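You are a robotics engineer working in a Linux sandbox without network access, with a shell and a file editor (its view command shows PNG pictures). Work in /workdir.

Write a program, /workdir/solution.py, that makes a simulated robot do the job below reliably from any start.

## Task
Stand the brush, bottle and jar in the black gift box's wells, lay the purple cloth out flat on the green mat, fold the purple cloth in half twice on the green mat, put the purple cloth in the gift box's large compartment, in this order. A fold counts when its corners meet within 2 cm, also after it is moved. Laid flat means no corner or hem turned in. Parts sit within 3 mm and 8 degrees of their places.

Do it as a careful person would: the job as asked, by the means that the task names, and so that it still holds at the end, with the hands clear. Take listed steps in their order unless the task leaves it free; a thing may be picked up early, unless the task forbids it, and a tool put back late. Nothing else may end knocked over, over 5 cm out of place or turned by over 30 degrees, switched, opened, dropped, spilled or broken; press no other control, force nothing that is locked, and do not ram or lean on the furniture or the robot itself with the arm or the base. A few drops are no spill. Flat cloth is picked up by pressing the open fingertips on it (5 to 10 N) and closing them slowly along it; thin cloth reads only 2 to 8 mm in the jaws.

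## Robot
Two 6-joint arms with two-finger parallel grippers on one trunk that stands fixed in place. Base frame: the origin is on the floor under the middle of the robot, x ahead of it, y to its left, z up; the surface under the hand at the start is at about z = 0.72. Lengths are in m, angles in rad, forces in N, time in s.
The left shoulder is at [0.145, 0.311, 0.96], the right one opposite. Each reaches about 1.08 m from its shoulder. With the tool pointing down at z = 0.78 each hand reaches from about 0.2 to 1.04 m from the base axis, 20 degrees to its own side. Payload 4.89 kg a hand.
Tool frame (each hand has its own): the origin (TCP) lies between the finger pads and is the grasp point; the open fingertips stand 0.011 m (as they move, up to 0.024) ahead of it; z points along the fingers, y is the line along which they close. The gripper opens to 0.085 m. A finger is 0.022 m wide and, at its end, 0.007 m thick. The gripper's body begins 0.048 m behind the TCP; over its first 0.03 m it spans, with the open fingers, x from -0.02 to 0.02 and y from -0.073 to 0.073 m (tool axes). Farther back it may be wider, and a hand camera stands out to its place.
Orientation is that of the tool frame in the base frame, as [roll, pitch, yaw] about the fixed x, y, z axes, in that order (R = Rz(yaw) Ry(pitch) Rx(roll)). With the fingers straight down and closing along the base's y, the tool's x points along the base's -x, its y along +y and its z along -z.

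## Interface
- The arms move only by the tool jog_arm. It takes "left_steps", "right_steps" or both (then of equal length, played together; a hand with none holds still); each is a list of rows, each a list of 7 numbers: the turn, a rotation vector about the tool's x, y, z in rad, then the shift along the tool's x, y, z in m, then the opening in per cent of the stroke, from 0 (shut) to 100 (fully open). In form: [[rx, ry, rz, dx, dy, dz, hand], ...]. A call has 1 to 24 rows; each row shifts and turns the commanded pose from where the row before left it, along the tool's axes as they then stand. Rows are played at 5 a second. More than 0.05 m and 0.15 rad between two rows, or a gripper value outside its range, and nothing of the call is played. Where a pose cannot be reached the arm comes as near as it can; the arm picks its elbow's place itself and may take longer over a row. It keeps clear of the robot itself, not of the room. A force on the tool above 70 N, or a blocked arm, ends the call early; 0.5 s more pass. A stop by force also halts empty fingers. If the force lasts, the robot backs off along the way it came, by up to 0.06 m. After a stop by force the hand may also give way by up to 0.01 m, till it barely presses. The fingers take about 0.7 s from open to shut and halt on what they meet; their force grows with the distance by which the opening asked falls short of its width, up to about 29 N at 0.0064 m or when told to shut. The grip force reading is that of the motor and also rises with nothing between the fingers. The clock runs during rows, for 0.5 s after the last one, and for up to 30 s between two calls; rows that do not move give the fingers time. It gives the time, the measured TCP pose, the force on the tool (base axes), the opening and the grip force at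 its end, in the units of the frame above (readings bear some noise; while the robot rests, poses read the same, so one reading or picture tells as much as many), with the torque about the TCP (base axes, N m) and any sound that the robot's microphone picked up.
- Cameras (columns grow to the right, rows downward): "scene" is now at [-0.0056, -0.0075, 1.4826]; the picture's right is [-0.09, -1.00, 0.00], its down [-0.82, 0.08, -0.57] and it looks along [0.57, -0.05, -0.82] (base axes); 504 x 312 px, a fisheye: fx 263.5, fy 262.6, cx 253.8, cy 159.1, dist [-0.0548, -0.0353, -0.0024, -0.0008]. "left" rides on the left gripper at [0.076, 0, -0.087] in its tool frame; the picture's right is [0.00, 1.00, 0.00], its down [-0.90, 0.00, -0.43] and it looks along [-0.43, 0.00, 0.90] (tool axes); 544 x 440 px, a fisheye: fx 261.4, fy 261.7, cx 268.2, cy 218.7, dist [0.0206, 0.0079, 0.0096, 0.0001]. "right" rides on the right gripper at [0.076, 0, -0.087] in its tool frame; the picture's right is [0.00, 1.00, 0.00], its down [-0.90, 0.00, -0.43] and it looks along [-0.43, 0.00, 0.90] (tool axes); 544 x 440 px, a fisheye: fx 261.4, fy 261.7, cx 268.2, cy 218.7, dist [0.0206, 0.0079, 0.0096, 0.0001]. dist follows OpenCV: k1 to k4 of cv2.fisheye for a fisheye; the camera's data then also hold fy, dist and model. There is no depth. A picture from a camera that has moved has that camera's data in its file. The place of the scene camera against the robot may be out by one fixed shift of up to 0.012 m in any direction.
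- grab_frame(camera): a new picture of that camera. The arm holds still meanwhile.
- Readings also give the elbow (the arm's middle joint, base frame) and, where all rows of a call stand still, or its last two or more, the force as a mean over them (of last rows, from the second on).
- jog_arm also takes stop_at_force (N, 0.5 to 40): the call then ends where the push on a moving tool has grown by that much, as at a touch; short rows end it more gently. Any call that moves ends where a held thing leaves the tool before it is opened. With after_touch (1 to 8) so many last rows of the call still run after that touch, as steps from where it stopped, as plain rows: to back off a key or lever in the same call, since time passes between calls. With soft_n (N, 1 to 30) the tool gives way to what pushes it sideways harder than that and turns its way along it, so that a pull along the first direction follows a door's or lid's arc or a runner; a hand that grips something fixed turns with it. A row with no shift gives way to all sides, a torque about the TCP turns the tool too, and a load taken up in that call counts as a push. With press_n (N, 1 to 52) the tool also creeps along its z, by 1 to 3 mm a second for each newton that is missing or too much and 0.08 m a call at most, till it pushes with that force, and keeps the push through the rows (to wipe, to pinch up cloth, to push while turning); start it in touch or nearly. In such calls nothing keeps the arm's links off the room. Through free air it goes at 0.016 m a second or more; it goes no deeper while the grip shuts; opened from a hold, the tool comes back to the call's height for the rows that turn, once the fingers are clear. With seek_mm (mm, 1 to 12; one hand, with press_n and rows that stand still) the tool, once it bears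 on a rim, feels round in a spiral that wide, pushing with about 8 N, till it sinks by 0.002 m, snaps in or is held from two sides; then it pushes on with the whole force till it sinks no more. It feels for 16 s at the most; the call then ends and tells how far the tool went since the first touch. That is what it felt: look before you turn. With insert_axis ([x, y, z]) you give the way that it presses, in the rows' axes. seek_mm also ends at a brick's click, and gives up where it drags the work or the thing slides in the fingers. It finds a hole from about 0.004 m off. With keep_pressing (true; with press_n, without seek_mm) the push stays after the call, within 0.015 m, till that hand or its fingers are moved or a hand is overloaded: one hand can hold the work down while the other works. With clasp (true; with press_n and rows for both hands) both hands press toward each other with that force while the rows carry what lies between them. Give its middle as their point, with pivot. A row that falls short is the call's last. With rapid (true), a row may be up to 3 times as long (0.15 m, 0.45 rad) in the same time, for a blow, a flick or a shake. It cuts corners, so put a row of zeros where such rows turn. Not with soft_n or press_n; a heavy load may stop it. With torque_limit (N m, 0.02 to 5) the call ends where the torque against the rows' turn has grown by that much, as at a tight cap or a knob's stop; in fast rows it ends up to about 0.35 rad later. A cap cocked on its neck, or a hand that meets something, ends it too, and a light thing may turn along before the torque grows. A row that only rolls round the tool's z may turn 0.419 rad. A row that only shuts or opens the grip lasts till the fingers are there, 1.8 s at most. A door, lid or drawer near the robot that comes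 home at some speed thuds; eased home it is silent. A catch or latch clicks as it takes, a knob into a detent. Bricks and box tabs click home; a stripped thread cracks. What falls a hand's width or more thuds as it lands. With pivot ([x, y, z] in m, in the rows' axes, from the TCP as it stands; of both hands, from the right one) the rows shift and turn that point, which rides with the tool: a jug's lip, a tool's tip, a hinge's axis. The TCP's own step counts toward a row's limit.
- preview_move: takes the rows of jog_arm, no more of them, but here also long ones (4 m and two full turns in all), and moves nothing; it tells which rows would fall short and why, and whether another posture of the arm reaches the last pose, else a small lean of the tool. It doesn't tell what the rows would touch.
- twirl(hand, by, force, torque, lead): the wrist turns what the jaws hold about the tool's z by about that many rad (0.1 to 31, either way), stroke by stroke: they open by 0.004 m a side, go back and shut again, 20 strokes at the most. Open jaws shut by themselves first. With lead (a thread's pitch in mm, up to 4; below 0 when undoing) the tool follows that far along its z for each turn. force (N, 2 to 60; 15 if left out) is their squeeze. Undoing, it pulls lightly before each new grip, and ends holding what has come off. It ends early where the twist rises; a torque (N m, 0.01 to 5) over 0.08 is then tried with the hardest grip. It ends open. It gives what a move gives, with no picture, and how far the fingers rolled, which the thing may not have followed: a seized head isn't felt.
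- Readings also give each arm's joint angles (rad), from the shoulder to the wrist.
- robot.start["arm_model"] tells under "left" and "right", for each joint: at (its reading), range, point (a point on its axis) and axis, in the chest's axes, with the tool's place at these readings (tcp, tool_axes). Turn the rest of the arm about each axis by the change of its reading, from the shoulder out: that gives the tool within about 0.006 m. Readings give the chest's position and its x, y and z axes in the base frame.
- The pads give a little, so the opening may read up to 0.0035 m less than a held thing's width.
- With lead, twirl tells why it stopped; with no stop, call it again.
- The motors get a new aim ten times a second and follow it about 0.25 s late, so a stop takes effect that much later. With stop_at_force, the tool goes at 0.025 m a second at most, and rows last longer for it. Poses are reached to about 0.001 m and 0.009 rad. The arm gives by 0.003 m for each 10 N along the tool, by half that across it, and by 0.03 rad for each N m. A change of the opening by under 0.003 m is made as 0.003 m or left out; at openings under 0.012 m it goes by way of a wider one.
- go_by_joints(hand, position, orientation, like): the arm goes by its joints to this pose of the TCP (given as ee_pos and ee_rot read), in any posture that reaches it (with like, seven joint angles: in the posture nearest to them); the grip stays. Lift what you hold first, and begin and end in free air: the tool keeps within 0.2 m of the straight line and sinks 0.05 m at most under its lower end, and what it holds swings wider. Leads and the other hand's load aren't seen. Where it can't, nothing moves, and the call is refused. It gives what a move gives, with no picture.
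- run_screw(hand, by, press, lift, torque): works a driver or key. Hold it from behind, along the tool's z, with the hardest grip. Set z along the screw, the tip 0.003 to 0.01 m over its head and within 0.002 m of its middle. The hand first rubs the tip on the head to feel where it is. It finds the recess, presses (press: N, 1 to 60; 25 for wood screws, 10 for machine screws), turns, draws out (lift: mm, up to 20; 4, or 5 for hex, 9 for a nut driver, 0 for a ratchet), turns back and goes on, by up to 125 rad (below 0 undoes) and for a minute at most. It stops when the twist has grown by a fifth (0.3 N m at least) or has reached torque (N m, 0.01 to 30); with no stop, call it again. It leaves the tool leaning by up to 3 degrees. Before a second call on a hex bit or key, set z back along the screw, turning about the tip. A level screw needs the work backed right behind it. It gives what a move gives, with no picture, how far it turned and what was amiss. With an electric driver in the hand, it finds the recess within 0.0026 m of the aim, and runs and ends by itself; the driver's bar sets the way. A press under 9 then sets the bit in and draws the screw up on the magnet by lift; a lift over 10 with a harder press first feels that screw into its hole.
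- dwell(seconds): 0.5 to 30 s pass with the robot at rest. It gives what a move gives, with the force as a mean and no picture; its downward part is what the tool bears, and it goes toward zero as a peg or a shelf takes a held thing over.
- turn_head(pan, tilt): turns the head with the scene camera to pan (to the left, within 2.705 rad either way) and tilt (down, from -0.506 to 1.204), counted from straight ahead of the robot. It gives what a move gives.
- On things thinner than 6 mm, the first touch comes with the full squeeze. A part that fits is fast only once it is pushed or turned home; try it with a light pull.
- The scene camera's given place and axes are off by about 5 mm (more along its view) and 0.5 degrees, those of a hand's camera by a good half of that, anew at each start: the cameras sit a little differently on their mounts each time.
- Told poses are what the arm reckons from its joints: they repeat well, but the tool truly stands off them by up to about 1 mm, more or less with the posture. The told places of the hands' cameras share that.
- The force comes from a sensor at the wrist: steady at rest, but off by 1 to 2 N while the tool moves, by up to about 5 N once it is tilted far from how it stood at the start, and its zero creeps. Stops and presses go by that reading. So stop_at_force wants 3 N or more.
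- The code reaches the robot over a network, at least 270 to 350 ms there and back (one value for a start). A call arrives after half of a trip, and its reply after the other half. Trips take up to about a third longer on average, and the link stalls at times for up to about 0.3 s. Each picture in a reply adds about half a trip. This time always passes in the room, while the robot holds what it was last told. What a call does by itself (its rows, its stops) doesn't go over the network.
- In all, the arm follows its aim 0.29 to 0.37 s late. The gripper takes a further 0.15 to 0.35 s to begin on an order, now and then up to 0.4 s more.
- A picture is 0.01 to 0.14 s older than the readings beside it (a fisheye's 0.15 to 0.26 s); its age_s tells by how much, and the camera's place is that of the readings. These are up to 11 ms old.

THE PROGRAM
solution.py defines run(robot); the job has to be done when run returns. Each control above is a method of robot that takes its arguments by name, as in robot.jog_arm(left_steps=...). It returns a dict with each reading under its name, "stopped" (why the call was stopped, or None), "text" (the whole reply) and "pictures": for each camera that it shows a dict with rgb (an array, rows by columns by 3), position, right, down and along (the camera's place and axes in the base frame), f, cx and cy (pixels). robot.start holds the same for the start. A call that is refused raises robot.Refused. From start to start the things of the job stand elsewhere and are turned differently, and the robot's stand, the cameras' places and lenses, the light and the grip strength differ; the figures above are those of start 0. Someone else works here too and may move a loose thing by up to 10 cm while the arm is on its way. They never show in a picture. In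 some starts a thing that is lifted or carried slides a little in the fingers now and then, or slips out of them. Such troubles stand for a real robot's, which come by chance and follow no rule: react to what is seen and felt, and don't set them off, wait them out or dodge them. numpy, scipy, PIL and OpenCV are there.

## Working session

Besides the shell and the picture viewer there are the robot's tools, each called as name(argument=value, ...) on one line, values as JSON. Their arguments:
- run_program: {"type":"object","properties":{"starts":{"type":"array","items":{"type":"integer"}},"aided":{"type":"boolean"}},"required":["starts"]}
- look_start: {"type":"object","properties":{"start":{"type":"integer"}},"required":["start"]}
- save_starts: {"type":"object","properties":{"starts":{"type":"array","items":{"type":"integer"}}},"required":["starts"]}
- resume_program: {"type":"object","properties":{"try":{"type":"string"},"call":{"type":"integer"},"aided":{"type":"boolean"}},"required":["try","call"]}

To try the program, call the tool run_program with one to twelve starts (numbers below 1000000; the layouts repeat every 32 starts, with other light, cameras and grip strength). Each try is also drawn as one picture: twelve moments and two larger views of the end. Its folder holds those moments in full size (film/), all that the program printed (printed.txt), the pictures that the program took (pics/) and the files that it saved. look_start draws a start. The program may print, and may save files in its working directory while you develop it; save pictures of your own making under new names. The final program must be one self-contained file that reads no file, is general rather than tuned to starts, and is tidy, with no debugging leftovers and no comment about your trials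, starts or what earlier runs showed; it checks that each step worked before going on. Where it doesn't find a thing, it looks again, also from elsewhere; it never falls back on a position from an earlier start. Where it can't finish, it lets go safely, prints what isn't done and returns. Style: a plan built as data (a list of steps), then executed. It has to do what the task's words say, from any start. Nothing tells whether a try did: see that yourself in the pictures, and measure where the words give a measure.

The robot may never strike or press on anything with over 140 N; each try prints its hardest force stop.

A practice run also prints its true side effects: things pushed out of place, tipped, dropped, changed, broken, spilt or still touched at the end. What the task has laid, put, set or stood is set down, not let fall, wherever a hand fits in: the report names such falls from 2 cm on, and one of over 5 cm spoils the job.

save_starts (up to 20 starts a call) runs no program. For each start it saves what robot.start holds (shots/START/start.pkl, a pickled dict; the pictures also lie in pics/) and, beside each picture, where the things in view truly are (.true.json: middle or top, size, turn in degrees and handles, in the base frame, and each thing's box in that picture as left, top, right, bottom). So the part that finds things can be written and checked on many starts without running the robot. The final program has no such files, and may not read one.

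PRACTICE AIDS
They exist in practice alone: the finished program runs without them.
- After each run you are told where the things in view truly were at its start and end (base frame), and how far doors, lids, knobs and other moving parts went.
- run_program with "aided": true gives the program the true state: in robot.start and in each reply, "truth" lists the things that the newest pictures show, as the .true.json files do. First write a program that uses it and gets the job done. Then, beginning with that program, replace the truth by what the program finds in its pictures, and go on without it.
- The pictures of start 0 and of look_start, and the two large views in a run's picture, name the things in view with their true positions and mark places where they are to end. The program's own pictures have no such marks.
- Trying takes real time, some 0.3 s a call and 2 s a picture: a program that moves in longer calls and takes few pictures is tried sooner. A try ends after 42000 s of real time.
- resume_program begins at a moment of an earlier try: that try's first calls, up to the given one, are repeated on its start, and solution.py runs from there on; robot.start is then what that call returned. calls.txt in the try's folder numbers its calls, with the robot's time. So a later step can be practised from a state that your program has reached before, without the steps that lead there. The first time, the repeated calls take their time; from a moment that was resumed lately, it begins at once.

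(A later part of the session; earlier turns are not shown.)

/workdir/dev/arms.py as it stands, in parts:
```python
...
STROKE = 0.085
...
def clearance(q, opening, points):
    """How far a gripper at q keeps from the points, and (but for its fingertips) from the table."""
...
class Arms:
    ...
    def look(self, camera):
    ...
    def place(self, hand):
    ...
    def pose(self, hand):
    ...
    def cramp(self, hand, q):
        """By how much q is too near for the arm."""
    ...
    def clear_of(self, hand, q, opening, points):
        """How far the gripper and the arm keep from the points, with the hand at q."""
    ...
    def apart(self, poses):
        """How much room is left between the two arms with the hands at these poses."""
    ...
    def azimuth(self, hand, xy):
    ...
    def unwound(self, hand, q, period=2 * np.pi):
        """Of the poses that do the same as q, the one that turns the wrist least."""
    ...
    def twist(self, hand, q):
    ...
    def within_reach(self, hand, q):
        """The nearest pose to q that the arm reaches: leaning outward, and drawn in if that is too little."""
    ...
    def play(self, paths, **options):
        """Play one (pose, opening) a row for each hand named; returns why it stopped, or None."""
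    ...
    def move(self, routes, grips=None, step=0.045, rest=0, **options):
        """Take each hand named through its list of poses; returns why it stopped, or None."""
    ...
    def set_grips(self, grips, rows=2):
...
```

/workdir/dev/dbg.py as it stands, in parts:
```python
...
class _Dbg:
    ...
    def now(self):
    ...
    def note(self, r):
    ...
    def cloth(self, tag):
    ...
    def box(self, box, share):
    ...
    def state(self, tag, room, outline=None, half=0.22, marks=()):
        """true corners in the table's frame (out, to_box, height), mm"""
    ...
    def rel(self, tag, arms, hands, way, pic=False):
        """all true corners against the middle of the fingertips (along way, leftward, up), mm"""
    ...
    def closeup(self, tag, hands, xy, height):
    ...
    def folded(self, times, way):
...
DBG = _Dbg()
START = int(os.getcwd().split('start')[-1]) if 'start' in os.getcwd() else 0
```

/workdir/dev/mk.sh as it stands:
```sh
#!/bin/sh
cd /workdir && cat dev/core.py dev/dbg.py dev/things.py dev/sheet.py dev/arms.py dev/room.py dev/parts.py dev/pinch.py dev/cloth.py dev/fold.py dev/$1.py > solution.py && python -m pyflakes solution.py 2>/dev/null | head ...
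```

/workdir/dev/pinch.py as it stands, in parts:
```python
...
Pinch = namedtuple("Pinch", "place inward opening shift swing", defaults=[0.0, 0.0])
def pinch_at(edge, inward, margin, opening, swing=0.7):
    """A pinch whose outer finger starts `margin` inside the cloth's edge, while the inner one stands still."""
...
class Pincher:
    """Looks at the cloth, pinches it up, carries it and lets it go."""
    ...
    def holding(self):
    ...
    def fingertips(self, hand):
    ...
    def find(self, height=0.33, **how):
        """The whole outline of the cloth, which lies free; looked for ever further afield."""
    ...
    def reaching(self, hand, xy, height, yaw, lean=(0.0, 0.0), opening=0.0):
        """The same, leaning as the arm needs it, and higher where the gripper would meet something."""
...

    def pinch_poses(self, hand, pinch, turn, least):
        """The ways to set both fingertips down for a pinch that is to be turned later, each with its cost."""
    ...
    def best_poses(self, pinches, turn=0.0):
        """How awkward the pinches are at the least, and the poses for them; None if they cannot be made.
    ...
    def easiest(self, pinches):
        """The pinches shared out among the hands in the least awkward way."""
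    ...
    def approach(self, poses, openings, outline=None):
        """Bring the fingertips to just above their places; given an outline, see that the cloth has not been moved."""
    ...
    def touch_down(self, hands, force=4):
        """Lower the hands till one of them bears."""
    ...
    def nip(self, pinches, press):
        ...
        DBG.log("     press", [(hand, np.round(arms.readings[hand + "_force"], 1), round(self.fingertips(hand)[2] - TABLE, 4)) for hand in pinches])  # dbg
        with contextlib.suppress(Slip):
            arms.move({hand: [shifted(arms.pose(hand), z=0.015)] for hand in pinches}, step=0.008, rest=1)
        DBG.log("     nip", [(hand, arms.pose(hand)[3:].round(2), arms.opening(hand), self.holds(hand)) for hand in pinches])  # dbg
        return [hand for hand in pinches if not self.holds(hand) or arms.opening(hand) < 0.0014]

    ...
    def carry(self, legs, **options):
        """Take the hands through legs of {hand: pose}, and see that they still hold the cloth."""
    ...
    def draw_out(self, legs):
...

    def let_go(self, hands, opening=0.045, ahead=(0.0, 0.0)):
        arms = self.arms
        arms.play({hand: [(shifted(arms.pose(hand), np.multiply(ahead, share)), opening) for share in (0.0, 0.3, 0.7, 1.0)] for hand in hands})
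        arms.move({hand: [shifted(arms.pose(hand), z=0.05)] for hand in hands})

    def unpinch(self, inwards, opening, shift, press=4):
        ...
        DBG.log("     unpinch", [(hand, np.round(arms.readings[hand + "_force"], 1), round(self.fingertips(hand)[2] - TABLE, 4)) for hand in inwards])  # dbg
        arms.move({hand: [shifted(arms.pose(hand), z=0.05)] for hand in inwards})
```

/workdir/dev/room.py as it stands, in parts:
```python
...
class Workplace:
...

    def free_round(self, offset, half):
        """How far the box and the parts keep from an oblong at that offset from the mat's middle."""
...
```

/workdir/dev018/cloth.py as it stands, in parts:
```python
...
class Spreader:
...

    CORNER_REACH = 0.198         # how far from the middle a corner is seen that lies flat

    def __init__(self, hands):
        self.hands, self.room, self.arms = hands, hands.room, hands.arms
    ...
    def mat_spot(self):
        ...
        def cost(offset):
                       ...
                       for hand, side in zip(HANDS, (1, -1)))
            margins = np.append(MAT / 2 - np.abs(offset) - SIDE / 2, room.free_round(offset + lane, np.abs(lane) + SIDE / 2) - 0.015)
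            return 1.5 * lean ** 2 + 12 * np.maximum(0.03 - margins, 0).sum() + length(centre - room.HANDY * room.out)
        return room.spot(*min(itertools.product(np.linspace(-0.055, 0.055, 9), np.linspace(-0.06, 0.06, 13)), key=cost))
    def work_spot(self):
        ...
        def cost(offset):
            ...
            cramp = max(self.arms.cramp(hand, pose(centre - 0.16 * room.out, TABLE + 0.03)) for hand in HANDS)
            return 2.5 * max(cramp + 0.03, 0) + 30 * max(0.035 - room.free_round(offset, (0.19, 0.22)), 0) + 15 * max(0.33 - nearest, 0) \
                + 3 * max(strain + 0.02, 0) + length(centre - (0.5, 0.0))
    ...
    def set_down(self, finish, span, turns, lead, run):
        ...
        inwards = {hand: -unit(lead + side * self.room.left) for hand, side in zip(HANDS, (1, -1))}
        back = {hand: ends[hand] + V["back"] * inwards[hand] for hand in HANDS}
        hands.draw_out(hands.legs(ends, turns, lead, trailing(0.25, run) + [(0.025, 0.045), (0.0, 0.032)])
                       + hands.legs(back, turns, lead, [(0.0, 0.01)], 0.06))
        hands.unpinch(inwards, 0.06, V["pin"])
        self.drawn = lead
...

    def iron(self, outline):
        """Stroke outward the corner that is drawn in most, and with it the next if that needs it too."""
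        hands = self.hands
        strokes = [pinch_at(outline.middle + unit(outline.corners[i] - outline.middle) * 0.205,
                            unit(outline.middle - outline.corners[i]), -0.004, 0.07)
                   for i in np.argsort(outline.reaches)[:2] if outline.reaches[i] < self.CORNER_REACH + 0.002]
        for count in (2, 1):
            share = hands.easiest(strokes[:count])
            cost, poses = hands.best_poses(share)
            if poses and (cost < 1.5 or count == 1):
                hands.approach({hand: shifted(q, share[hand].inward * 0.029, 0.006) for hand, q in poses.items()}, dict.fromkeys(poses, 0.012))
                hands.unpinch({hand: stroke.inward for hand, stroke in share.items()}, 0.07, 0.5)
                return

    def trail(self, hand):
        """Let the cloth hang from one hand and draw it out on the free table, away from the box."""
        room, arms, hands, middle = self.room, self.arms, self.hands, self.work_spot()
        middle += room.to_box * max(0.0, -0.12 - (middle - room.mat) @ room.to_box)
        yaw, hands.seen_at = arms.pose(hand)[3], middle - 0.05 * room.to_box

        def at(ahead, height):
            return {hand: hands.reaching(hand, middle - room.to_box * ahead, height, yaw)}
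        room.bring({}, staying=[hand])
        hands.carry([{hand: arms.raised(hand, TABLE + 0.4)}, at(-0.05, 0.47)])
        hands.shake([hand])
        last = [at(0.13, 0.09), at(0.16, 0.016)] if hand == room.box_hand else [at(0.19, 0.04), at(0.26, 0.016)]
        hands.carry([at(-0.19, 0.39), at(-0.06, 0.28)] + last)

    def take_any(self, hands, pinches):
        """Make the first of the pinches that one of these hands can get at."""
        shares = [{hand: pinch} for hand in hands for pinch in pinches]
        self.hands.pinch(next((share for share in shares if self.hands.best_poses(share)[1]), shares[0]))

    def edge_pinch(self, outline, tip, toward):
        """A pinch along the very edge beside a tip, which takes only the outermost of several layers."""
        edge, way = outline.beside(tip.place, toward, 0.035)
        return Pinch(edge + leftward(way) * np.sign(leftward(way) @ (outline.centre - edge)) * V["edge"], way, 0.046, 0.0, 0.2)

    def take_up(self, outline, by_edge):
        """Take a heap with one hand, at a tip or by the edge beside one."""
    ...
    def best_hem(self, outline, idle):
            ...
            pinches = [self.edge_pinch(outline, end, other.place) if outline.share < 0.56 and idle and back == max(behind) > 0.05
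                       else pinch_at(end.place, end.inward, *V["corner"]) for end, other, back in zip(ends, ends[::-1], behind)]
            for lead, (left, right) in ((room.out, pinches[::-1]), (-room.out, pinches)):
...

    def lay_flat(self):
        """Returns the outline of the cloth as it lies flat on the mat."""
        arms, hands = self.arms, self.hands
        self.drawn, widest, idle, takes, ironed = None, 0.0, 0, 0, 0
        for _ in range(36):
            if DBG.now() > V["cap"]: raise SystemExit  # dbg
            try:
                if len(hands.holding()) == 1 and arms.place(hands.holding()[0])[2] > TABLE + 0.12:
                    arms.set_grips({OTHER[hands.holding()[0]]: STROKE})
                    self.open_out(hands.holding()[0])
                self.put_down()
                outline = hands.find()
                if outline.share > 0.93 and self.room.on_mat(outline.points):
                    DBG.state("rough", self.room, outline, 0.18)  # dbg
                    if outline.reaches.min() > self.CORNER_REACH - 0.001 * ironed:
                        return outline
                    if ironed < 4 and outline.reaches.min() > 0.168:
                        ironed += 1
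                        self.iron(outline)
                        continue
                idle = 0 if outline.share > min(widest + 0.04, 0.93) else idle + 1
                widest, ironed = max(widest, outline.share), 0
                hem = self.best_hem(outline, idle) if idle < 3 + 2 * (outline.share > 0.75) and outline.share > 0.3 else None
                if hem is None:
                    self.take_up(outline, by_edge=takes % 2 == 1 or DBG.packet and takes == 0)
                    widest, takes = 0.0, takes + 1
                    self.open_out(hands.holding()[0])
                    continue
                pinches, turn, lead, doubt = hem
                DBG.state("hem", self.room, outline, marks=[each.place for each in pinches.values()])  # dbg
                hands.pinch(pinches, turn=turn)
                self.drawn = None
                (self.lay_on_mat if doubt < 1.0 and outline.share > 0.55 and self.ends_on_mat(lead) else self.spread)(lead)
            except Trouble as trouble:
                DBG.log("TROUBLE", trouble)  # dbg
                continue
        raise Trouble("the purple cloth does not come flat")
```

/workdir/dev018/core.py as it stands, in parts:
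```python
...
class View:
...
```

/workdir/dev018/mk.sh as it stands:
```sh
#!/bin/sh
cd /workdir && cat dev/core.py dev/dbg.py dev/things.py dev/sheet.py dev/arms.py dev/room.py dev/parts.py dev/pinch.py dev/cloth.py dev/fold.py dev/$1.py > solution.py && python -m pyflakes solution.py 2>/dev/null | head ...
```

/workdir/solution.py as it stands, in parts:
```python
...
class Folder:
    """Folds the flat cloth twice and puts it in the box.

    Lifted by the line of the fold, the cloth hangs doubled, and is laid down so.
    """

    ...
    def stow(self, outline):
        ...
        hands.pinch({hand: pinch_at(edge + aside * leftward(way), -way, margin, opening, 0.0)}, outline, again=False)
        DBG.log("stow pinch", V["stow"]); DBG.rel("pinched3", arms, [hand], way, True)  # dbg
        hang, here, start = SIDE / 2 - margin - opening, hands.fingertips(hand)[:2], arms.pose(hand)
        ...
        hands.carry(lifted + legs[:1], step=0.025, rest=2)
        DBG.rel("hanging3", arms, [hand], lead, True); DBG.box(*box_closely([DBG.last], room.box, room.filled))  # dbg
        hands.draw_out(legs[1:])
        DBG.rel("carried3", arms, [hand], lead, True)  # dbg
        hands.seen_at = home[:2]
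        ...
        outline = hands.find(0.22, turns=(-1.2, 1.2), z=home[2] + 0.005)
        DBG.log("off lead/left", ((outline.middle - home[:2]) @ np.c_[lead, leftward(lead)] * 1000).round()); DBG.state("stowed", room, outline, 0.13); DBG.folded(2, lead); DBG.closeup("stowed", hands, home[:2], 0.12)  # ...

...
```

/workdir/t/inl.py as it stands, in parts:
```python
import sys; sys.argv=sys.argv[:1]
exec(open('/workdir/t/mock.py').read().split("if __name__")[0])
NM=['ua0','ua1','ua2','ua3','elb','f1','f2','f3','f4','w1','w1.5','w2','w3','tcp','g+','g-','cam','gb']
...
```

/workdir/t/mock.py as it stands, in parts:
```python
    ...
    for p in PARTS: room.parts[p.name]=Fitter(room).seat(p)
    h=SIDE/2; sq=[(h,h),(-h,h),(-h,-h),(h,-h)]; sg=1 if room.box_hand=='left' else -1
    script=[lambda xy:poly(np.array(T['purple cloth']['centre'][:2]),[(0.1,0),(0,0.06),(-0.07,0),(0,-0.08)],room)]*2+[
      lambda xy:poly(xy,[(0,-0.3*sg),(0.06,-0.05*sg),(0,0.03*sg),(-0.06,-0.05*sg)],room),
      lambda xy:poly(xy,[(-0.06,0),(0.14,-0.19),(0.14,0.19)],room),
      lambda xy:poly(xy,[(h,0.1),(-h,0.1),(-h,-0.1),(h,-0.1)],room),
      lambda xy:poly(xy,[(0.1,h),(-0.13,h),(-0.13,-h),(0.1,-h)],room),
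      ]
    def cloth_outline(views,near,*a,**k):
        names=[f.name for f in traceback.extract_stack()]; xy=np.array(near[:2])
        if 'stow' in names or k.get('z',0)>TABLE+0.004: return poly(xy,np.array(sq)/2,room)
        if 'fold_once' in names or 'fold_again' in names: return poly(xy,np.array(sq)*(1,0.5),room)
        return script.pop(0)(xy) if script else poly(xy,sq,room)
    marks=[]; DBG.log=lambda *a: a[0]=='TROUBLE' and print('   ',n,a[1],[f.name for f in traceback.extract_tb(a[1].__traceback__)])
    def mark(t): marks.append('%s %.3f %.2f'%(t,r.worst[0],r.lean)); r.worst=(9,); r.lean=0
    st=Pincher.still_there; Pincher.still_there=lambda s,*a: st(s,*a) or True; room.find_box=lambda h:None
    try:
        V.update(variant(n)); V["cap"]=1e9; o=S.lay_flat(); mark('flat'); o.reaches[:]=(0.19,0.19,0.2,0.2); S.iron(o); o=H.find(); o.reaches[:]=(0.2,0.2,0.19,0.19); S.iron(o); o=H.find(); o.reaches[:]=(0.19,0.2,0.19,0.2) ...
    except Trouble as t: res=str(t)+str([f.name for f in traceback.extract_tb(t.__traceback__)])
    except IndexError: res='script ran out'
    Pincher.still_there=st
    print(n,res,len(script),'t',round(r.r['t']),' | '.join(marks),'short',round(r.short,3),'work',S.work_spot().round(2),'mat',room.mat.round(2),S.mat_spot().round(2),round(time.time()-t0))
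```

```bash
cd /workdir; python - <<'E'
def sub(f,a,b,n=1):
    s=open(f).read(); assert s.count(a)>=1,(f,a); assert n!=1 or s.count(a)==1,(f,a,s.count(a)); open(f,'w').write(s.replace(a,b))
C='dev/cloth.py'
s=open(C).read()
i=s.index("    def iron(self, outline):"); j=s.index("    def trail(self, hand):")
s=s[:i]+'''    def iron(self, outline):
        """Stroke outward the corner that is drawn in most; with the other corner of the near or far hem, if that can be done."""
        hands, worst = self.hands, outline.gaps.argmax()
        partner = max(((worst + 1) % 4, worst - 1), key=lambda i: abs((outline.corners[i] - outline.corners[worst]) @ self.room.left))
        strokes = [pinch_at(outline.corners[i], -outline.outward[i], -0.001, 0.07) for i in (worst, partner)]
        for count in (2, 1)[int(V["single"] and outline.gaps[partner] < 0.004 < outline.gaps[worst]):]:
            share = hands.easiest(strokes[:count])
            cost, poses = hands.best_poses(share)
            if poses and (cost < 1.8 or count == 1):
                DBG.log("     iron", count, worst, round(cost, 2))  # dbg
                hands.approach({hand: q + pose(share[hand].inward * 0.029, 0.006, 0.0, -share[hand].inward * V["heel"])
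                                for hand, q in poses.items()}, dict.fromkeys(poses, 0.012))
                hands.unpinch({hand: stroke.inward for hand, stroke in share.items()}, 0.07, 0.5)
                return True
        return False

    def slide(self, outline):
        """Press on the open cloth near both sides, and draw it to its place on the mat; False if that cannot be done."""
        room, hands, arms, goal = self.room, self.hands, self.arms, self.mat_spot()
        (right, left), (near, far) = outline.halving(room.left), outline.halving(room.out)
        ahead, turn = 0.38 * unit(goal - outline.middle) @ room.out, self.turn_abreast(left, right)
        starts = {hand: outline.middle + 0.8 * (side - outline.middle) + ahead * (far - near) for hand, side in zip(HANDS, (left, right))}
        ends = {hand: goal + turned(UP * turn)[:2, :2] @ (start - outline.middle) * 1.01 for hand, start in starts.items()}
        yaws = {hand: arms.azimuth(hand, (starts[hand] + ends[hand]) / 2) for hand in HANDS}
        first, last = ({hand: hands.reaching(hand, places[hand], 0.001, yaws[hand] + by) for hand in HANDS}
                       for places, by in ((starts, 0.0), (ends, turn)))
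        if abs(turn) > 0.4 or room.free_from((goal + outline.middle) / 2, room.out, (SIDE / 2, SIDE / 2)) < 0.01 \\
                or max(hands.awkward(first), hands.awkward(last)) > 1.5:
            return False
        DBG.log("     slide", goal - outline.middle, round(turn, 2), hands.awkward(first), hands.awkward(last))  # dbg
        hands.approach(first, dict.fromkeys(HANDS, 0.012), outline)
        hands.touch_down(HANDS, 3)
        hands.seen_at = goal
        arms.play({hand: [(arms.pose(hand), 0.012)] * 3 for hand in HANDS}, press_n=4)
        arms.move({hand: [shifted(last[hand], z=arms.place(hand)[2] - first[hand][2])] for hand in HANDS}, step=0.015, press_n=4)
        arms.move({hand: [shifted(arms.pose(hand), z=0.05)] for hand in HANDS})
        return True

'''+s[j:]
i=s.index("    def lay_flat(self):")
s=s[:i]+'''    def lay_flat(self):
        """Returns the outline of the cloth as it lies flat on the mat."""
        arms, hands = self.arms, self.hands
        self.drawn, widest, idle, takes, touches, leeway = None, 0.0, 0, 0, 0, 0.005
        for _ in range(36):
            if DBG.now() > V["cap"]: raise SystemExit  # dbg
            try:
                if len(hands.holding()) == 1 and arms.place(hands.holding()[0])[2] > TABLE + 0.12:
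                    arms.set_grips({OTHER[hands.holding()[0]]: STROKE})
                    self.open_out(hands.holding()[0])
                self.put_down()
                outline = hands.find()
                if outline.share > 0.93 and outline.flaw() < 0.027:
                    DBG.state("rough", self.room, outline, 0.18)  # dbg
                    placed = self.room.on_mat(outline.points)
                    if placed and outline.flaw() < leeway:
                        return outline
                    touches, leeway = touches + 1, min(leeway + 0.0013 * placed, 0.011)
                    if touches <= 5 and (self.iron if placed else self.slide)(outline):
                        continue
                idle = 0 if outline.share > min(widest + 0.04, 0.93) else idle + 1
                widest, touches = max(widest, outline.share), 0
                hem = self.best_hem(outline, idle) if idle < 3 + 2 * (outline.share > 0.75) and outline.share > 0.3 else None
                if hem is None:
                    self.take_up(outline, by_edge=takes % 2 == 1)
                    widest, takes = 0.0, takes + 1
                    self.open_out(hands.holding()[0])
                    continue
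                pinches, turn, lead, doubt = hem
                DBG.state("hem", self.room, outline, marks=[each.place for each in pinches.values()])  # dbg
                hands.pinch(pinches, turn=turn)
                self.drawn = None
                (self.lay_on_mat if doubt < 1.0 and outline.share > 0.55 and self.ends_on_mat(lead) else self.spread)(lead)
            except Trouble as trouble:
                DBG.log("TROUBLE", trouble)  # dbg
                if isinstance(trouble, Stuck):
                    self.put_down()
                    self.room.park()
        raise Trouble("the purple cloth does not come flat")
'''
open(C,'w').write(s)
sub(C,'''    CORNER_REACH = 0.198         # how far from the middle a corner is seen that lies flat

''','')
sub(C,'''            margins = np.append(MAT / 2 - np.abs(offset) - SIDE / 2, room.free_round(offset + lane, np.abs(lane) + SIDE / 2) - 0.015)
            return 1.5 * lean ** 2 +''','''            cramp = max(self.arms.cramp(hand, pose(centre + 0.125 * (side * room.left - room.out), TABLE + 0.03)) for hand, side in zip(HANDS, (1, -1)))
            margins = np.append(MAT / 2 - np.abs(offset) - SIDE / 2, room.free_from(room.spot(*offset + lane), room.out, np.abs(lane) + SIDE / 2) - 0.015)
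            return 1.5 * lean ** 2 + 3 * max(cramp, 0) +''')
sub(C,"room.free_round(offset, (0.19, 0.22))","room.free_from(centre, room.out, (0.19, 0.22))")
sub(C,'V["back"]','0.012'); sub(C,'V["pin"]','0.6'); sub(C,' * V["edge"]',' * 0.0'); sub(C,'*V["corner"]','0.013, 0.044')
sub(C,"Pinch(edge + leftward(way) * np.sign(leftward(way) @ (outline.centre - edge)) * 0.0, way,","Pinch(edge, way,")
R='dev/room.py'
s=open(R).read(); i=s.index("    def free_round")
s=s[:i]+'''    def free_from(self, middle, way, half):
        """How far the box and the parts keep from an oblong round `middle`, with its first side along `way`."""
        points = (self.obstacles()[:, :2] - middle) @ np.transpose([way, leftward(way)])
        return (np.abs(points) - half).max(1).min()

    def within_mat(self, points):
        """How far the points keep within the mat's edges."""
        return (MAT / 2 - np.abs((points - self.mat) @ np.transpose([self.out, self.to_box]))).min()
'''
open(R,'w').write(s)
sub(C,"self.room.on_mat(outline.points)","self.room.within_mat(outline.points) > 0.006")
Q='dev/pinch.py'
sub(Q,'''    def pinch_poses(self''','''    def awkward(self, poses):
        """How ill it suits the arms to have the hands at these poses."""
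        arms, obstacles = self.arms, self.room.obstacles()
        reached = {hand: arms.within_reach(hand, q) for hand, q in poses.items()}
        cost = 20 * max(0.045 - arms.apart(reached), 0) if len(poses) > 1 else 0.0
        for hand, q in reached.items():
            cost += 2 * length(q[4:]) ** 2 + 40 * length(q[:2] - poses[hand][:2]) + 5 * max(arms.twist(hand, poses[hand]) - 2.6, 0) \\
                + 8 * max(arms.cramp(hand, q) + 0.02, 0) + 8 * max(0.3 - q[0], 0) + 80 * max(0.01 - arms.clear_of(hand, q, 0.04, obstacles), 0)
        return cost

    def pinch_poses(self''')
sub(Q,'''        arms.move({hand: [shifted(arms.pose(hand), z=0.05)] for hand in inwards})
''','''        with contextlib.suppress(Slip):
            arms.move({hand: [shifted(arms.pose(hand), z=0.015)] for hand in inwards})
        arms.move({hand: [shifted(arms.pose(hand), z=0.035)] for hand in inwards})
''')
sub(Q,'''    def let_go(self, hands, opening=0.045, ahead=(0.0, 0.0)):
        arms = self.arms
        arms.play({hand: [(shifted(arms.pose(hand), np.multiply(ahead, share)), opening) for share in (0.0, 0.3, 0.7, 1.0)] for hand in hands})
''','''    def let_go(self, hands, opening=0.045, ahead=(0.0, 0.0), rise=0.0):
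        arms = self.arms
        arms.play({hand: [(shifted(arms.pose(hand), np.multiply(ahead, share), rise * share), opening) for share in (0.0, 0.0, 0.3, 0.7, 1.0)]
                   for hand in hands})
''')
E
cat > dev/fold.py <<'E'

# ---------------------------------------------------------------- folding and stowing the cloth

LAYS = dict(A=(0.03, 0.0, False, 0.025), B=(0.1, 0.0, False, 0.025), C=(0.1, 0.55, False, 0.025), D=(0.1, 0.0, True, 0.025), F=(0.1, 0.0, False, 0.049), G=(0.03, 0.55, False, 0.025))


class Folder:
    """Folds the flat cloth twice and puts it in the box.

    Lifted by the line of the fold, the cloth hangs doubled, and is laid down so.
    """

    HANG = 0.128             # how far the cloth hangs below the fingers that hold its fold
    RUN = 0.1                # how far its hems are drawn along as it is laid down

    def __init__(self, hands):
        self.hands, self.room, self.arms = hands, hands.room, hands.arms
        self.folds = []          # the sides of the cloth on which its folds lie

    def across(self, middle, line):
        """How awkward it is to pinch the cloth, folded once, at both ends of a line."""
        arms, costs = self.arms, []
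        for sides in ((1, -1), (-1, 1)):
            costs.append(self.hands.awkward({
                hand: arms.unwound(hand, pose(middle + side * 0.052 * line, TABLE + 0.025, bearing(-side * line), -side * 0.15 * line))
                for hand, side in zip(HANDS, sides)}))
        return min(costs)

    def best_laying(self, poses, width, sequel):
        """How to turn the hanging cloth, the way to lead it and where its middle is to lie; `sequel` tells the cost for what follows."""
        room, options = self.room, []
        between = np.mean([q[:2] for q in poses.values()], 0)
        spots = [room.spot(*offset) for offset in itertools.product(np.linspace(-0.12, 0.12, 9), repeat=2)]
        for turn, side in itertools.product(np.linspace(-np.pi / 2, np.pi / 2, 13), (1, -1)):
            spin = turned(UP * turn)[:2, :2]
            lead = side * spin @ leftward(unit(poses["left"][:2] - between))
            corners = np.array([a * SIDE / 4 * lead + b * width / 2 * leftward(lead) for a in (1, -1) for b in (1, -1)])
            placed = sorted((25 * max(0.03 - room.within_mat(spot + corners), 0) + length(spot - room.HANDY * room.out), tuple(spot)) for spot in spots)
            placed = sorted((cost + 40 * max(0.03 - room.free_from(spot - lead * self.RUN / 2, lead, (SIDE / 4 + 0.02 + self.RUN / 2, width / 2)), 0), spot)
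                            for cost, spot in placed[:30])
            for cost, spot in placed[:1] + placed[4:5] + placed[11:12]:
                ends = {hand: pose(spot + lead * (self.HANG - SIDE / 4) + spin @ (q[:2] - between), q[2], q[3] + turn, spin @ q[4:])
                        for hand, q in poses.items()}
                options.append((cost + 0.1 * abs(turn), ends, lead, np.array(spot)))
        best = (np.inf,)
        for cost, ends, lead, spot in sorted(options, key=lambda each: each[0]):
            for extra in (lambda: self.hands.awkward(ends), lambda: sequel(spot, lead),
                          lambda: 0.5 * self.hands.awkward({hand: shifted(q, -lead * (self.HANG + self.RUN), self.HANG) for hand, q in ends.items()}),
                          lambda: sum(max(self.arms.within_reach(hand, q)[4:] @ lead, 0) for hand, q in ends.items())):
                cost += extra() if cost < best[0] else 0.0
            if cost < best[0]:
                best = (cost, ends, lead, spot)
        DBG.log("     laying", round(best[0], 2), "turn", round(best[1]["left"][3] - poses["left"][3], 2), "lead", best[2], "at", best[3], "inside", round(room.within_mat(best[3]), 3))  # dbg
        return best[1:]

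    def hem_reaches(self, hand):
        """How far the cloth is seen to reach to either side of the ridge that the hands hold."""
        view, here = self.arms.look(hand), self.hands.fingertips(hand)[:2]
        inward, steps = unit(self.hands.fingertips(OTHER[hand])[:2] - here), np.arange(0.09, 0.175, 0.001)
        lines = here + np.arange(0, 0.045, 0.005)[:, None, None] * inward
        reaches = []
        for side in (1, -1):
            points = at_height(lines + side * steps[:, None] * leftward(inward), TABLE + 0.004)
            shown = view.shows(points)[:, 25:60].all(1)
            if shown.any():
                reaches.append(steps[0] + 0.001 * np.median((view.sample(purpleness(view), points) > 0).sum(1)[shown]))
        return reaches

    def take_fold(self, outline, ways, insets, opening, thickness, attempt):
        """Pinch up the line that halves the cloth, along the easiest of the ways; returns the hands' poses."""
        hands, options = self.hands, []
        for way in ways:
            first, second = outline.halving(way)
            line = unit(second - first)
            options.append(hands.easiest([Pinch(place, leftward(line), opening) for place in (first + insets[0] * line, second - insets[1] * line)]))
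        pinches = min(options, key=lambda each: hands.best_poses(each)[0])
        DBG.log("     take fold", insets, opening, round(hands.best_poses(pinches)[0], 2))  # dbg
        hands.pinch(pinches, outline, again=False)
        reaches = np.array([reach for hand in HANDS for reach in self.hem_reaches(hand)])
        DBG.rel("pinched", self.arms, HANDS, pinches["left"].inward, True); DBG.log("     reaches", (reaches * 1000).round())  # dbg
        if attempt < 3 and (reaches.min(initial=1) < 0.122 - 0.002 * attempt or min(map(self.arms.opening, HANDS)) < thickness):
            hands.unpinch({hand: pinch.inward for hand, pinch in pinches.items()}, opening + 0.012, 0.0)
            raise Trouble("the fingers did not catch the line of the fold")

    def lay_doubled(self, width, low, sequel):
        """Lift the cloth by the ridge that the hands hold, and lay it on the mat with that fold ahead."""
        arms, hands = self.arms, self.hands
        poses = {hand: pose(hands.fingertips(hand), TABLE + 0.028, arms.pose(hand)[3], arms.pose(hand)[4:]) for hand in HANDS}
        ends, lead, hands.seen_at = self.best_laying(poses, width, sequel)
        turn = ends["left"][3] - poses["left"][3]
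        first = {hand: q[:2] - lead * (self.HANG + self.RUN + 0.02) for hand, q in ends.items()}
        between, goal, legs = *(np.mean([q[:2] for q in each.values()], 0) for each in (poses, first)), []
        for share in np.linspace(0, 1, 2 + int(abs(turn) / 0.15)):
            spin = turned(UP * turn * share)[:2, :2]
            legs.append({hand: hands.reaching(hand, between + share * (goal - between) + spin @ (q[:2] - between), self.HANG + 0.045,
                                              q[3] + share * turn, spin @ q[4:]) for hand, q in poses.items()})
        hands.carry(legs, step=0.025, rest=2)
        DBG.rel("hanging", arms, HANDS, lead)  # dbg
        for name in V["lays"]:
            run, tilt, wipe, step = LAYS[name]
            h = self.HANG
            path = [(h + run + 0.02, h + 0.025), (h + run, h - 0.006), (0.9 * h + 0.55 * run, 0.9 * h), (0.6 * h + 0.25 * run, 0.6 * h),
                    (0.045 + 0.1 * run, 0.028), (0.022, low + 0.002), (0.0, low)]
            legs = [{hand: hands.reaching(hand, q[:2] - lead * back, height, q[3], q[4:] - lead * tilt * min(1, 1.3 * max(0, 1 - height / h)))
                     for hand, q in ends.items()} for back, height in path]
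            hands.carry(legs[:1], rest=2)
            hands.carry(legs[1:], step=step)
            if wipe:
                hands.touch_down(HANDS, 3)
                arms.play({hand: [(shifted(arms.pose(hand), lead * by), 0.0) for by in (0, 0, 0.005, 0.01, 0.015)] for hand in HANDS}, press_n=2)
            DBG.rel("carried" + name, arms, HANDS, lead, True); DBG.log("       lean", [(arms.pose(hand)[4:] @ np.c_[lead, leftward(lead)]).round(2) for hand in HANDS], [round(hands.fingertips(hand)[2] - TABLE, 4) for hand in HANDS], [arms.readings[hand + "_force"][2] for hand in HANDS])  # dbg
            if name != V["lays"][-1]:
                hands.carry([{hand: shifted(q, z=0.02) for hand, q in leg.items()} for leg in legs[3::-1]], step=0.04)
        if tilt:
            hands.let_go(HANDS, 0.016, 0.02 * lead, 0.022)
        else:
            hands.let_go(HANDS, 0.04, V["sweep"] * lead, 0.003)
        self.folds = [turned(UP * turn)[:2, :2] @ fold for fold in self.folds] + [lead]

    def fold_once(self, attempt):
        room, hands = self.room, self.hands
        self.folds, outline = [], hands.find()
        DBG.state("flat", room, outline, 0.18)  # dbg
        ways = [unit(side) for side in np.diff(outline.corners[:3], axis=0)]
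        self.take_fold(outline, ways, [0.02 + 0.018 * (attempt % 3)] * 2, V["open1"], 0.0015, attempt)
        self.lay_doubled(SIDE, 0.004, self.across)
        self.outline = hands.find(0.26, turns=(-1.2, 1.2))
        DBG.state("fold1", room, self.outline, 0.18); DBG.first = DBG.folded(1, self.folds[0])  # dbg

    def fold_again(self, attempt):
        room, hands = self.room, self.hands
        outline = hands.find(0.26, turns=(-1.2, 1.2)) if attempt else self.outline
        attempt and (DBG.state("refound", room, outline, 0.18), DBG.folded(1, self.folds[0]))  # dbg
        self.take_fold(outline, self.folds[:1], (V["inset2"], 0.02), V["open2"] + (0.0, 0.004, -0.003, 0.0)[attempt % 4], 0.0041, attempt)
        self.lay_doubled(SIDE / 2, 0.006, lambda spot, lead: hands.awkward({room.box_hand: pose(spot + 0.05 * lead, TABLE + 0.025, room.arms.azimuth(room.box_hand, spot))}))
        self.outline = hands.find(0.2, turns=(-1.2, 1.2), z=TABLE + 0.005)
        DBG.state("fold2", room, self.outline, 0.13); DBG.folded(2, self.folds[1]); DBG.closeup("fold2", hands, self.outline.middle - 0.05 * sum(self.folds), 0.07)  # dbg

    def stow(self, attempt):
        room, arms, hands, outline = self.room, self.arms, self.hands, self.outline
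        hand = min(HANDS, key=lambda hand: max(arms.stretch(hand, pose(xy, TABLE + 0.05)) for xy in (room.box.place, outline.middle)))
        attempt or room.find_box(hand)
        kind, margin, opening = V["stow"][attempt]
        edge = outline.halving(self.folds[1])[1]
        spine = unit(edge - outline.middle)
        if kind == "corner":
            edge = outline.points_out[(outline.outward @ sum(self.folds)).argmax()]
        way = unit(edge - outline.middle)
        pinch = pinch_at(edge, -way, margin, opening, 0.0)
        hands.pinch({hand: pinch._replace(shift=0.0) if kind == "middle" else pinch}, outline, again=False)
        DBG.log("stow pinch", V["stow"][attempt]); DBG.rel("pinched3", arms, [hand], way, True)  # dbg
        here, start = hands.fingertips(hand)[:2], arms.pose(hand)
        hang = 2 * length(edge - outline.middle) - margin - opening
        home, obstacles, options = room.box(COMPARTMENT), room.obstacles(), []
        floor = home[2] - TABLE
        for quarter in range(4):
            turn = bearing(room.box.axes[:, 0]) + quarter * np.pi / 2 - bearing(spine)
            lead = heading(bearing(way) + turn)
            finish = home[:2] + turned(UP * turn)[:2, :2] @ (here - outline.middle) + lead * 0.007 * (kind != "middle")
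            yaw = arms.unwound(hand, pose(finish, TABLE, start[3] + turn))[3]
            q = hands.reaching(hand, finish + lead * opening / 2, floor, yaw, opening=opening)
            options.append((2 * length(q[4:]) + 0.2 * abs(yaw - start[3]) + 2 * max(arms.twist(hand, q) - 2.5, 0) + 3 * (lead @ room.box.axes[:2, 0] < -0.5)
                            + 100 * max(0.006 - clearance(q, opening, obstacles), 0), lead, finish, yaw, turn))
        _, lead, finish, yaw, turn = min(options, key=lambda each: each[0])
        rim = (finish - home[:2]) @ lead + (0.11 if kind == "corner" else 0.095)
        path = [(rim + 0.03, hang + 0.12), (rim + 0.03, hang + 0.025), (rim - 0.015, hang), (rim - 0.05, 0.75 * hang),
                (0.025, 0.038), (-0.006, 0.026), (0.0, 0.014)]
        if kind == "middle":
            path = [(0.012, hang + 0.12), (0.012, hang + 0.025), (0.0, 0.04), (0.0, 0.016)]
        legs = hands.legs({hand: finish}, {hand: np.array([yaw, 0.0, 0.0])}, lead, [(back, floor + height) for back, height in path])
        lifted = hands.legs({hand: here - way * hang / 3 * (kind != "middle")}, {hand: start[3:]}, way, [(0.0, hang + room.floor(here)), (0.0, hang + 0.13)])
        hands.carry(lifted + legs[:1], step=0.025, rest=2)
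        DBG.rel("hanging3", arms, [hand], lead, True)  # dbg
        hands.draw_out(legs[1:])
        DBG.rel("carried3", arms, [hand], lead, True)  # dbg
        hands.seen_at = home[:2]
        hands.unpinch({hand: -lead}, opening, 0.5 * (kind != "middle"), 3)
        self.folds = [turned(UP * turn)[:2, :2] @ fold for fold in self.folds]
        self.outline = outline = hands.find(0.22, turns=(-1.2, 1.2), z=home[2] + 0.005)
        DBG.log("off lead/left", ((outline.middle - home[:2]) @ np.c_[lead, leftward(lead)] * 1000).round()); DBG.state("stowed", room, outline, 0.13); DBG.folded(2, self.folds[1]); DBG.closeup("stowed", hands, home[:2], 0.12)  # dbg
E
cat > dev/e14.py <<'E'


ORDER = [0, 3, 4, 6, 9, 10, 16, 19, 20, 23, 25, 31]
K = ORDER.index(START) if START in ORDER else 0
ST = [("spine", 0.004, 0.052), ("spine", 0.014, 0.05), ("middle", 0.047, 0.055), ("corner", 0.014, 0.055), ("spine", 0.002, 0.044)]


def variant(k):
    return dict(heel=[0.0, 0.012, 0.025][k % 3], single=k // 3 % 2, cap=560, open1=[0.039, 0.043][k // 2 % 2], open2=[0.043, 0.047][k % 2], inset2=[0.024, 0.03][k // 6 % 2],
                lays=["ABCD", "BCDA", "CDAB", "DABC", "FGDB", "GFBD"][k % 6], sweep=[0.02, 0.045][k // 3 % 2], stow=[ST[k % 4], ST[(k + 1 + k // 4) % 5]])


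V = variant(K)


def run(robot):
    room = Workplace(robot); DBG.arms = room.arms; DBG.note(robot.start); hands = Pincher(room); S = Spreader(hands); F = Folder(hands)

    def tried(step, count):
        for k in range(count):
            try:
                return step(k)
            except Trouble as t:
                DBG.log('TROUBLE', t); S.put_down()
                if isinstance(t, Stuck): room.park()
        raise Trouble('gave up')
    tried(room.survey, 3); tried(room.calibrate, 3); tried(lambda k: room.find_box(room.box_hand), 2)
    for p in PARTS:
        t = DBG.truth.get(DBG.NAMES[p.name])
        if t: room.parts[p.name] = Frame(np.array(t['centre']) - UP * p.height / 2, turned(UP * np.radians(t['yaw'])))
    DBG.log('PARTS DONE real', time.time() - DBG.t0)
    for k in range(K, K + 60, 5):
        V.update(variant(k)); DBG.log(V)
        try:
            S.lay_flat(); DBG.log('FLAT')
            tried(F.fold_once, 4)
            tried(F.fold_again, 4)
            F.stow(0)
            if DBG.now() < V['cap'] + 220: F.stow(1)
        except Trouble as t:
            DBG.log('TROUBLE', t); S.put_down()
        except SystemExit:
            S.put_down(); break
        except Exception:
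            DBG.log(traceback.format_exc()); print('crash'); break
        if DBG.now() > V['cap'] - 150: break
    DBG.log('real', time.time() - DBG.t0)
E
sh dev/mk.sh e14
python - <<'E'
s=open('/workdir/t/mock.py').read()
i=s.index("    h=SIDE/2; sq=")
s=s[:i]+'''    h=SIDE/2; sq=[(h,h),(-h,h),(-h,-h),(h,-h)]; sg=1 if room.box_hand=='left' else -1
    script=[lambda xy:poly(np.array(T['purple cloth']['centre'][:2]),[(0.1,0),(0,0.06),(-0.07,0),(0,-0.08)],room)]*2+[
      lambda xy:poly(xy,[(0,-0.3*sg),(0.06,-0.05*sg),(0,0.03*sg),(-0.06,-0.05*sg)],room),
      lambda xy:poly(xy,[(-0.06,0),(0.14,-0.19),(0.14,0.19)],room),
      lambda xy:poly(xy,[(h,0.1),(-h,0.1),(-h,-0.1),(h,-0.1)],room),
      lambda xy:poly(xy,[(0.1,h),(-0.13,h),(-0.13,-h),(0.1,-h)],room),
      ] if os.environ.get('FULL') else [lambda xy:poly(S.work_spot(),sq,room)]*2
    def rect(xy,lead,a,b):
        P=np.array([xy+lead*a*i+leftward(lead)*b*j for i,j in ((1,1),(-1,1),(-1,-1),(1,-1))]); return Outline(np.vstack([np.linspace(p,q,40,endpoint=False) for p,q in zip(P,np.roll(P,-1,0))]),False)
    def cloth_outline(views,near,*a,**k):
        xy=np.array(near[:2])
        if len(F.folds)==2: return rect(xy,F.folds[1],h/2,h/2)
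        if len(F.folds)==1: return rect(xy,F.folds[0],h/2,h)
        return script.pop(0)(xy) if script else poly(xy,sq,room)
    marks=[]
    def log(*a):
        if a[0]=='TROUBLE': print('   ',n,a[1],[f.name for f in traceback.extract_tb(a[1].__traceback__)])
        elif os.environ.get('L') and isinstance(a[0],str) and a[0].strip() in ('laying','slide','iron','take fold'):
            with np.printoptions(precision=2,suppress=True): print(*a)
    DBG.log=log
    def mark(t): marks.append('%s %.3f %.2f'%(t,r.worst[0],r.lean)); r.worst=(9,); r.lean=0
    st=Pincher.still_there; Pincher.still_there=lambda s,*a: st(s,*a) or True; room.find_box=lambda h:None; hr=F.hem_reaches; F.hem_reaches=lambda h:(hr(h),[0.13])[1]
    try:
        V.update(variant(n)); V["cap"]=1e9; o=S.lay_flat(); mark('flat')
        for i in range(4): o.gaps[:]=np.eye(4)[i]*0.01+0.005; S.iron(o); o=H.find()
        mark('iron'); F.fold_once(0); mark('f1'); F.fold_again(0); mark('f2'); F.stow(0); F.stow(1); mark('stow'); res='ok'
    except Trouble as t: res=str(t)+str([f.name for f in traceback.extract_tb(t.__traceback__)])
    except IndexError: res='script ran out'
    Pincher.still_there=st
    print(n,res,len(script),'t',round(r.r['t']),' | '.join(marks),'short',round(r.short,3),'work',S.work_spot().round(2),'mat',room.mat.round(2),S.mat_spot().round(2),round(time.time()-t0))
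'''
open('/workdir/t/mock.py','w').write(s)
E
L=1 python t/mock.py 0 4 16 2>&1 | tail -50
```

```text
     slide [0.2  0.06] 0.0 0.0 0.0287999999999386
     iron 2 0 0.37
     iron 2 1 0.38
     iron 2 2 0.38
     iron 2 3 0.37
     take fold [0.02, 0.02] 0.039 0.36
     laying 0.76 turn -1.05 lead [0.87 0.5 ] at [ 0.73 -0.23] inside 0.18
     take fold (0.024, 0.02) 0.043 inf
0 there is no room to pinch the purple cloth['<module>', 'fold_again', 'take_fold', 'pinch'] 0 t 193 flat 0.077 0.12 | iron 0.061 0.20 | f1 0.018 0.55 short 0 work [ 0.54 -0.28] mat [ 0.76 -0.26] [ 0.73 -0.22] 11
     iron 2 0 0.44
     iron 2 1 0.15
     iron 2 2 0.15
     iron 2 3 0.44
     take fold [0.02, 0.02] 0.039 0.16
     laying 0.29 turn -0.26 lead [-0.26 -0.97] at [0.44 0.01] inside 0.21
     take fold (0.024, 0.02) 0.043 0.63
     laying 0.41 turn 0.0 lead [ 0.97 -0.26] at [0.53 0.01] inside 0.12
4 ok 0 t 341 flat 0.373 0.00 | iron 0.060 0.01 | f1 0.036 0.55 | f2 0.039 0.57 | stow 0.304 0.00 short 0 work [0.5  0.05] mat [0.44 0.01] [ 0.47 -0.  ] 14
     slide [0.21 0.05] 0.0 0.0 0.423199999999165
     iron 2 0 0.31
     iron 2 1 1.42
     iron 2 2 1.42
     iron 2 3 0.31
     take fold [0.02, 0.02] 0.039 0.5
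     laying 1.78 turn 1.57 lead [0. 1.] at [ 0.73 -0.32] inside 0.13
     take fold (0.024, 0.02) 0.043 0.72
     laying 1.16 turn 0.0 lead [1. 0.] at [ 0.67 -0.32] inside 0.12
16 ok 0 t 385 flat 0.079 0.46 | iron 0.059 0.57 | f1 0.024 0.95 | f2 0.043 0.67 | stow 0.315 0.00 short 0.027 work [ 0.5  -0.41] mat [ 0.76 -0.41] [ 0.72 -0.36] 15
```

```bash
cd /workdir; python - <<'E'
f='dev/fold.py'; s=open(f).read()
i=s.index("    def across(self"); j=s.index("    def best_laying")
s=s[:i]+'''    def across(self, middle, line):
        """How awkward it is to pinch the cloth, folded once, at both ends of a line; allowing for it to lie a little further off."""
        pinches = [Pinch(middle + 0.012 * unit(middle) + side * 0.05 * line, leftward(line), 0.045) for side in (1, -1)]
        left, right = sorted(pinches, key=lambda pinch: -pinch.place @ leftward(unit(middle)))
        return self.hands.best_poses(dict(left=left, right=right))[0]

'''+s[j:]
s=s.replace('''(lambda: self.hands.awkward(ends), lambda: sequel(spot, lead),
''','''(lambda: self.hands.awkward(ends),
''').replace('''for hand, q in ends.items())):
                cost +=''','''for hand, q in ends.items()),
                          lambda: min(sequel(spot, lead), 9.0)):
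                cost +=''').replace('''"inside", round(room.within_mat(best[3]), 3))''','''"inside", round(room.within_mat(best[3]), 3), "cpu", round(time.process_time() - t0, 1))''').replace('''        room, options = self.room, []
        between''','''        room, options = self.room, []
        t0 = time.process_time()  # dbg
        between''')
open(f,'w').write(s)
E
sh dev/mk.sh e14; (L=1 python t/mock.py 0 3 4 6 9 10 > /tmp/m1.txt 2>&1 &  L=1 python t/mock.py 16 19 20 23 25 31 > /tmp/m2.txt 2>&1; wait); cat /tmp/m1.txt /tmp/m2.txt | grep -v "iron 2"
```

```text
     slide [0.2  0.06] 0.0 0.0 0.0287999999999386
     take fold [0.02, 0.02] 0.039 0.36
     laying 1.29 turn -0.26 lead [0.26 0.97] at [ 0.76 -0.2 ] inside 0.16 cpu 3.0
     take fold (0.024, 0.02) 0.043 0.7
     laying 0.6 turn 0.0 lead [ 0.97 -0.26] at [ 0.67 -0.17] inside 0.12 cpu 1.7
0 ok 0 t 368 flat 0.077 0.12 | iron 0.061 0.20 | f1 0.016 0.55 | f2 0.042 0.57 | stow 0.318 0.00 short 0 work [ 0.54 -0.28] mat [ 0.76 -0.26] [ 0.73 -0.22] 16
     slide [0.18 0.06] 0.0 0.0 0.1151999999997615
     take fold [0.02, 0.02] 0.043 0.37
     laying 1.77 turn 1.57 lead [0. 1.] at [ 0.73 -0.22] inside 0.13 cpu 3.2
     take fold (0.024, 0.02) 0.047 0.7
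     laying 0.65 turn 0.0 lead [1. 0.] at [ 0.67 -0.22] inside 0.12 cpu 1.7
3 ok 0 t 384 flat 0.079 0.24 | iron 0.061 0.32 | f1 0.014 0.55 | f2 0.042 0.57 | stow 0.248 0.00 short 0.017 work [ 0.55 -0.33] mat [ 0.76 -0.31] [ 0.73 -0.27] 17
     take fold [0.02, 0.02] 0.039 0.16
     laying 0.77 turn -0.26 lead [-0.26 -0.97] at [0.44 0.01] inside 0.21 cpu 2.8
     take fold (0.024, 0.02) 0.043 0.63
     laying 0.41 turn 0.0 lead [ 0.97 -0.26] at [0.53 0.01] inside 0.12 cpu 1.6
4 ok 0 t 341 flat 0.373 0.00 | iron 0.060 0.01 | f1 0.036 0.55 | f2 0.039 0.57 | stow 0.304 0.00 short 0 work [0.5  0.05] mat [0.44 0.01] [ 0.47 -0.  ] 14
     slide [-0.03 -0.04] 0.0 0.0 0.0
     take fold [0.02, 0.02] 0.043 0.17
     laying 0.78 turn 0.26 lead [-0.26  0.97] at [ 0.44 -0.03] inside 0.16 cpu 2.9
     take fold (0.03, 0.02) 0.043 0.63
     laying 0.59 turn 0.0 lead [-0.97 -0.26] at [0.53 0.  ] inside 0.12 cpu 1.6
6 ok 0 t 352 flat 0.077 0.00 | iron 0.061 0.00 | f1 0.039 0.55 | f2 0.033 0.57 | stow 0.285 0.00 short 0 work [ 0.5  -0.01] mat [ 0.44 -0.09] [ 0.47 -0.05] 15
     slide [-0.03 -0.07] 0.0 0.0 0.0
     take fold [0.02, 0.02] 0.039 0.18
     laying 0.77 turn -0.26 lead [-0.26 -0.97] at [0.44 0.01] inside 0.21 cpu 2.8
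     take fold (0.03, 0.02) 0.047 0.63
     laying 0.6 turn 0.0 lead [-0.97  0.26] at [0.53 0.01] inside 0.12 cpu 1.6
9 ok 0 t 355 flat 0.076 0.00 | iron 0.061 0.00 | f1 0.031 0.55 | f2 0.033 0.57 | stow 0.291 0.00 short 0 work [0.5  0.09] mat [0.44 0.01] [0.47 0.02] 16
     slide [0.21 0.06] 0.0 0.0 0.000799999999998245
     take fold [0.02, 0.02] 0.043 0.34
     laying 1.42 turn -0.52 lead [0.5  0.87] at [ 0.73 -0.18] inside 0.18 cpu 3.4
     take fold (0.03, 0.02) 0.043 0.69
     laying 0.76 turn 0.26 lead [ 0.97 -0.26] at [ 0.67 -0.12] inside 0.12 cpu 1.9
10 ok 0 t 366 flat 0.076 0.02 | iron 0.060 0.08 | f1 0.019 0.55 | f2 0.036 0.57 | stow 0.333 0.00 short 0 work [ 0.52 -0.23] mat [ 0.76 -0.21] [ 0.73 -0.17] 17
     slide [0.21 0.05] 0.0 0.0 0.423199999999165
     take fold [0.02, 0.02] 0.039 0.5
     laying 2.4 turn 1.57 lead [0. 1.] at [ 0.73 -0.32] inside 0.13 cpu 3.1
     take fold (0.024, 0.02) 0.043 0.72
     laying 1.16 turn 0.0 lead [1. 0.] at [ 0.67 -0.32] inside 0.12 cpu 1.9
16 ok 0 t 385 flat 0.079 0.46 | iron 0.059 0.57 | f1 0.024 0.95 | f2 0.043 0.67 | stow 0.315 0.00 short 0.027 work [ 0.5  -0.41] mat [ 0.76 -0.41] [ 0.72 -0.36] 17
     iron 1 1 0.16
     iron 1 2 0.12
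     take fold [0.02, 0.02] 0.043 0.71
     laying 6.07 turn -0.52 lead [-0.87  0.5 ] at [ 0.75 -0.39] inside 0.15 cpu 3.7
     take fold (0.03, 0.02) 0.047 0.93
     laying 2.57 turn -1.05 lead [1. 0.] at [ 0.72 -0.3 ] inside 0.12 cpu 2.0
19 ok 0 t 388 flat 0.062 0.71 | iron 0.062 0.03 | f1 0.118 1.38 | f2 0.019 0.88 | stow 0.376 0.00 short 0.006 work [ 0.57 -0.44] mat [ 0.81 -0.36] [ 0.76 -0.37] 20
     slide [0.18 0.09] 0.0 0.0 0.07999999999983261
     take fold [0.02, 0.02] 0.039 0.37
     laying 1.58 turn 0.0 lead [0. 1.] at [ 0.73 -0.21] inside 0.18 cpu 2.0
     take fold (0.03, 0.02) 0.043 0.69
     laying 0.81 turn 0.0 lead [1. 0.] at [ 0.67 -0.21] inside 0.12 cpu 1.5
20 ok 0 t 371 flat 0.080 0.20 | iron 0.059 0.28 | f1 0.012 0.55 | f2 0.036 0.57 | stow 0.260 0.00 short 0 work [ 0.55 -0.35] mat [ 0.76 -0.21] [ 0.73 -0.26] 15
     slide [0.15 0.07] 0.0 0.11519999999976176 0.634192579602917
     iron 1 1 0.16
     iron 1 2 0.12
     take fold [0.02, 0.02] 0.043 0.57
     laying 2.42 turn 1.57 lead [-0.  1.] at [ 0.73 -0.32] inside 0.13 cpu 3.0
     take fold (0.03, 0.02) 0.047 0.72
     laying 1.34 turn 0.0 lead [1. 0.] at [ 0.67 -0.32] inside 0.12 cpu 1.9
23 jog_arm was refused: [-1.46248489e-01 -1.41712809e-01  2.36015024e-02 -7.18188495e-05
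  0.00000000e+00 -2.16720415e-04  4.70588235e+01]['<module>', 'fold_again', 'lay_doubled', 'let_go', 'move', 'play', 'call'] 0 t 253 flat 0.104 0.50 | iron 0.053 0.02 | f1 0.025 0.98 short 0.041 work [ 0.56 -0.45] mat [ 0.76 -0.41] [ 0.72 -0.38] 16
     slide [-0.03 -0.14] 0.0 0.0 0.0
     take fold [0.02, 0.02] 0.039 0.16
     laying 0.84 turn 0.26 lead [-0.26  0.97] at [ 0.44 -0.13] inside 0.16 cpu 3.3
     take fold (0.024, 0.02) 0.047 0.64
     laying 0.5 turn 0.0 lead [0.97 0.26] at [ 0.53 -0.1 ] inside 0.12 cpu 1.7
25 ok 0 t 359 flat 0.076 0.00 | iron 0.060 0.01 | f1 0.048 0.55 | f2 0.039 0.57 | stow 0.382 0.00 short 0 work [ 0.5  -0.01] mat [ 0.44 -0.19] [ 0.47 -0.15] 16
     take fold [0.02, 0.02] 0.043 0.18
     laying 0.97 turn 0.0 lead [-0.71  0.71] at [0.54 0.12] inside 0.13 cpu 3.2
     take fold (0.03, 0.02) 0.047 0.66
     laying 0.87 turn 0.0 lead [0.71 0.71] at [0.59 0.16] inside 0.12 cpu 1.8
31 ok 0 t 339 flat 0.354 0.00 | iron 0.045 0.01 | f1 0.055 0.55 | f2 0.034 0.57 | stow 0.091 0.86 short 0.0 work [0.56 0.09] mat [0.59 0.04] [0.58 0.08] 16
```

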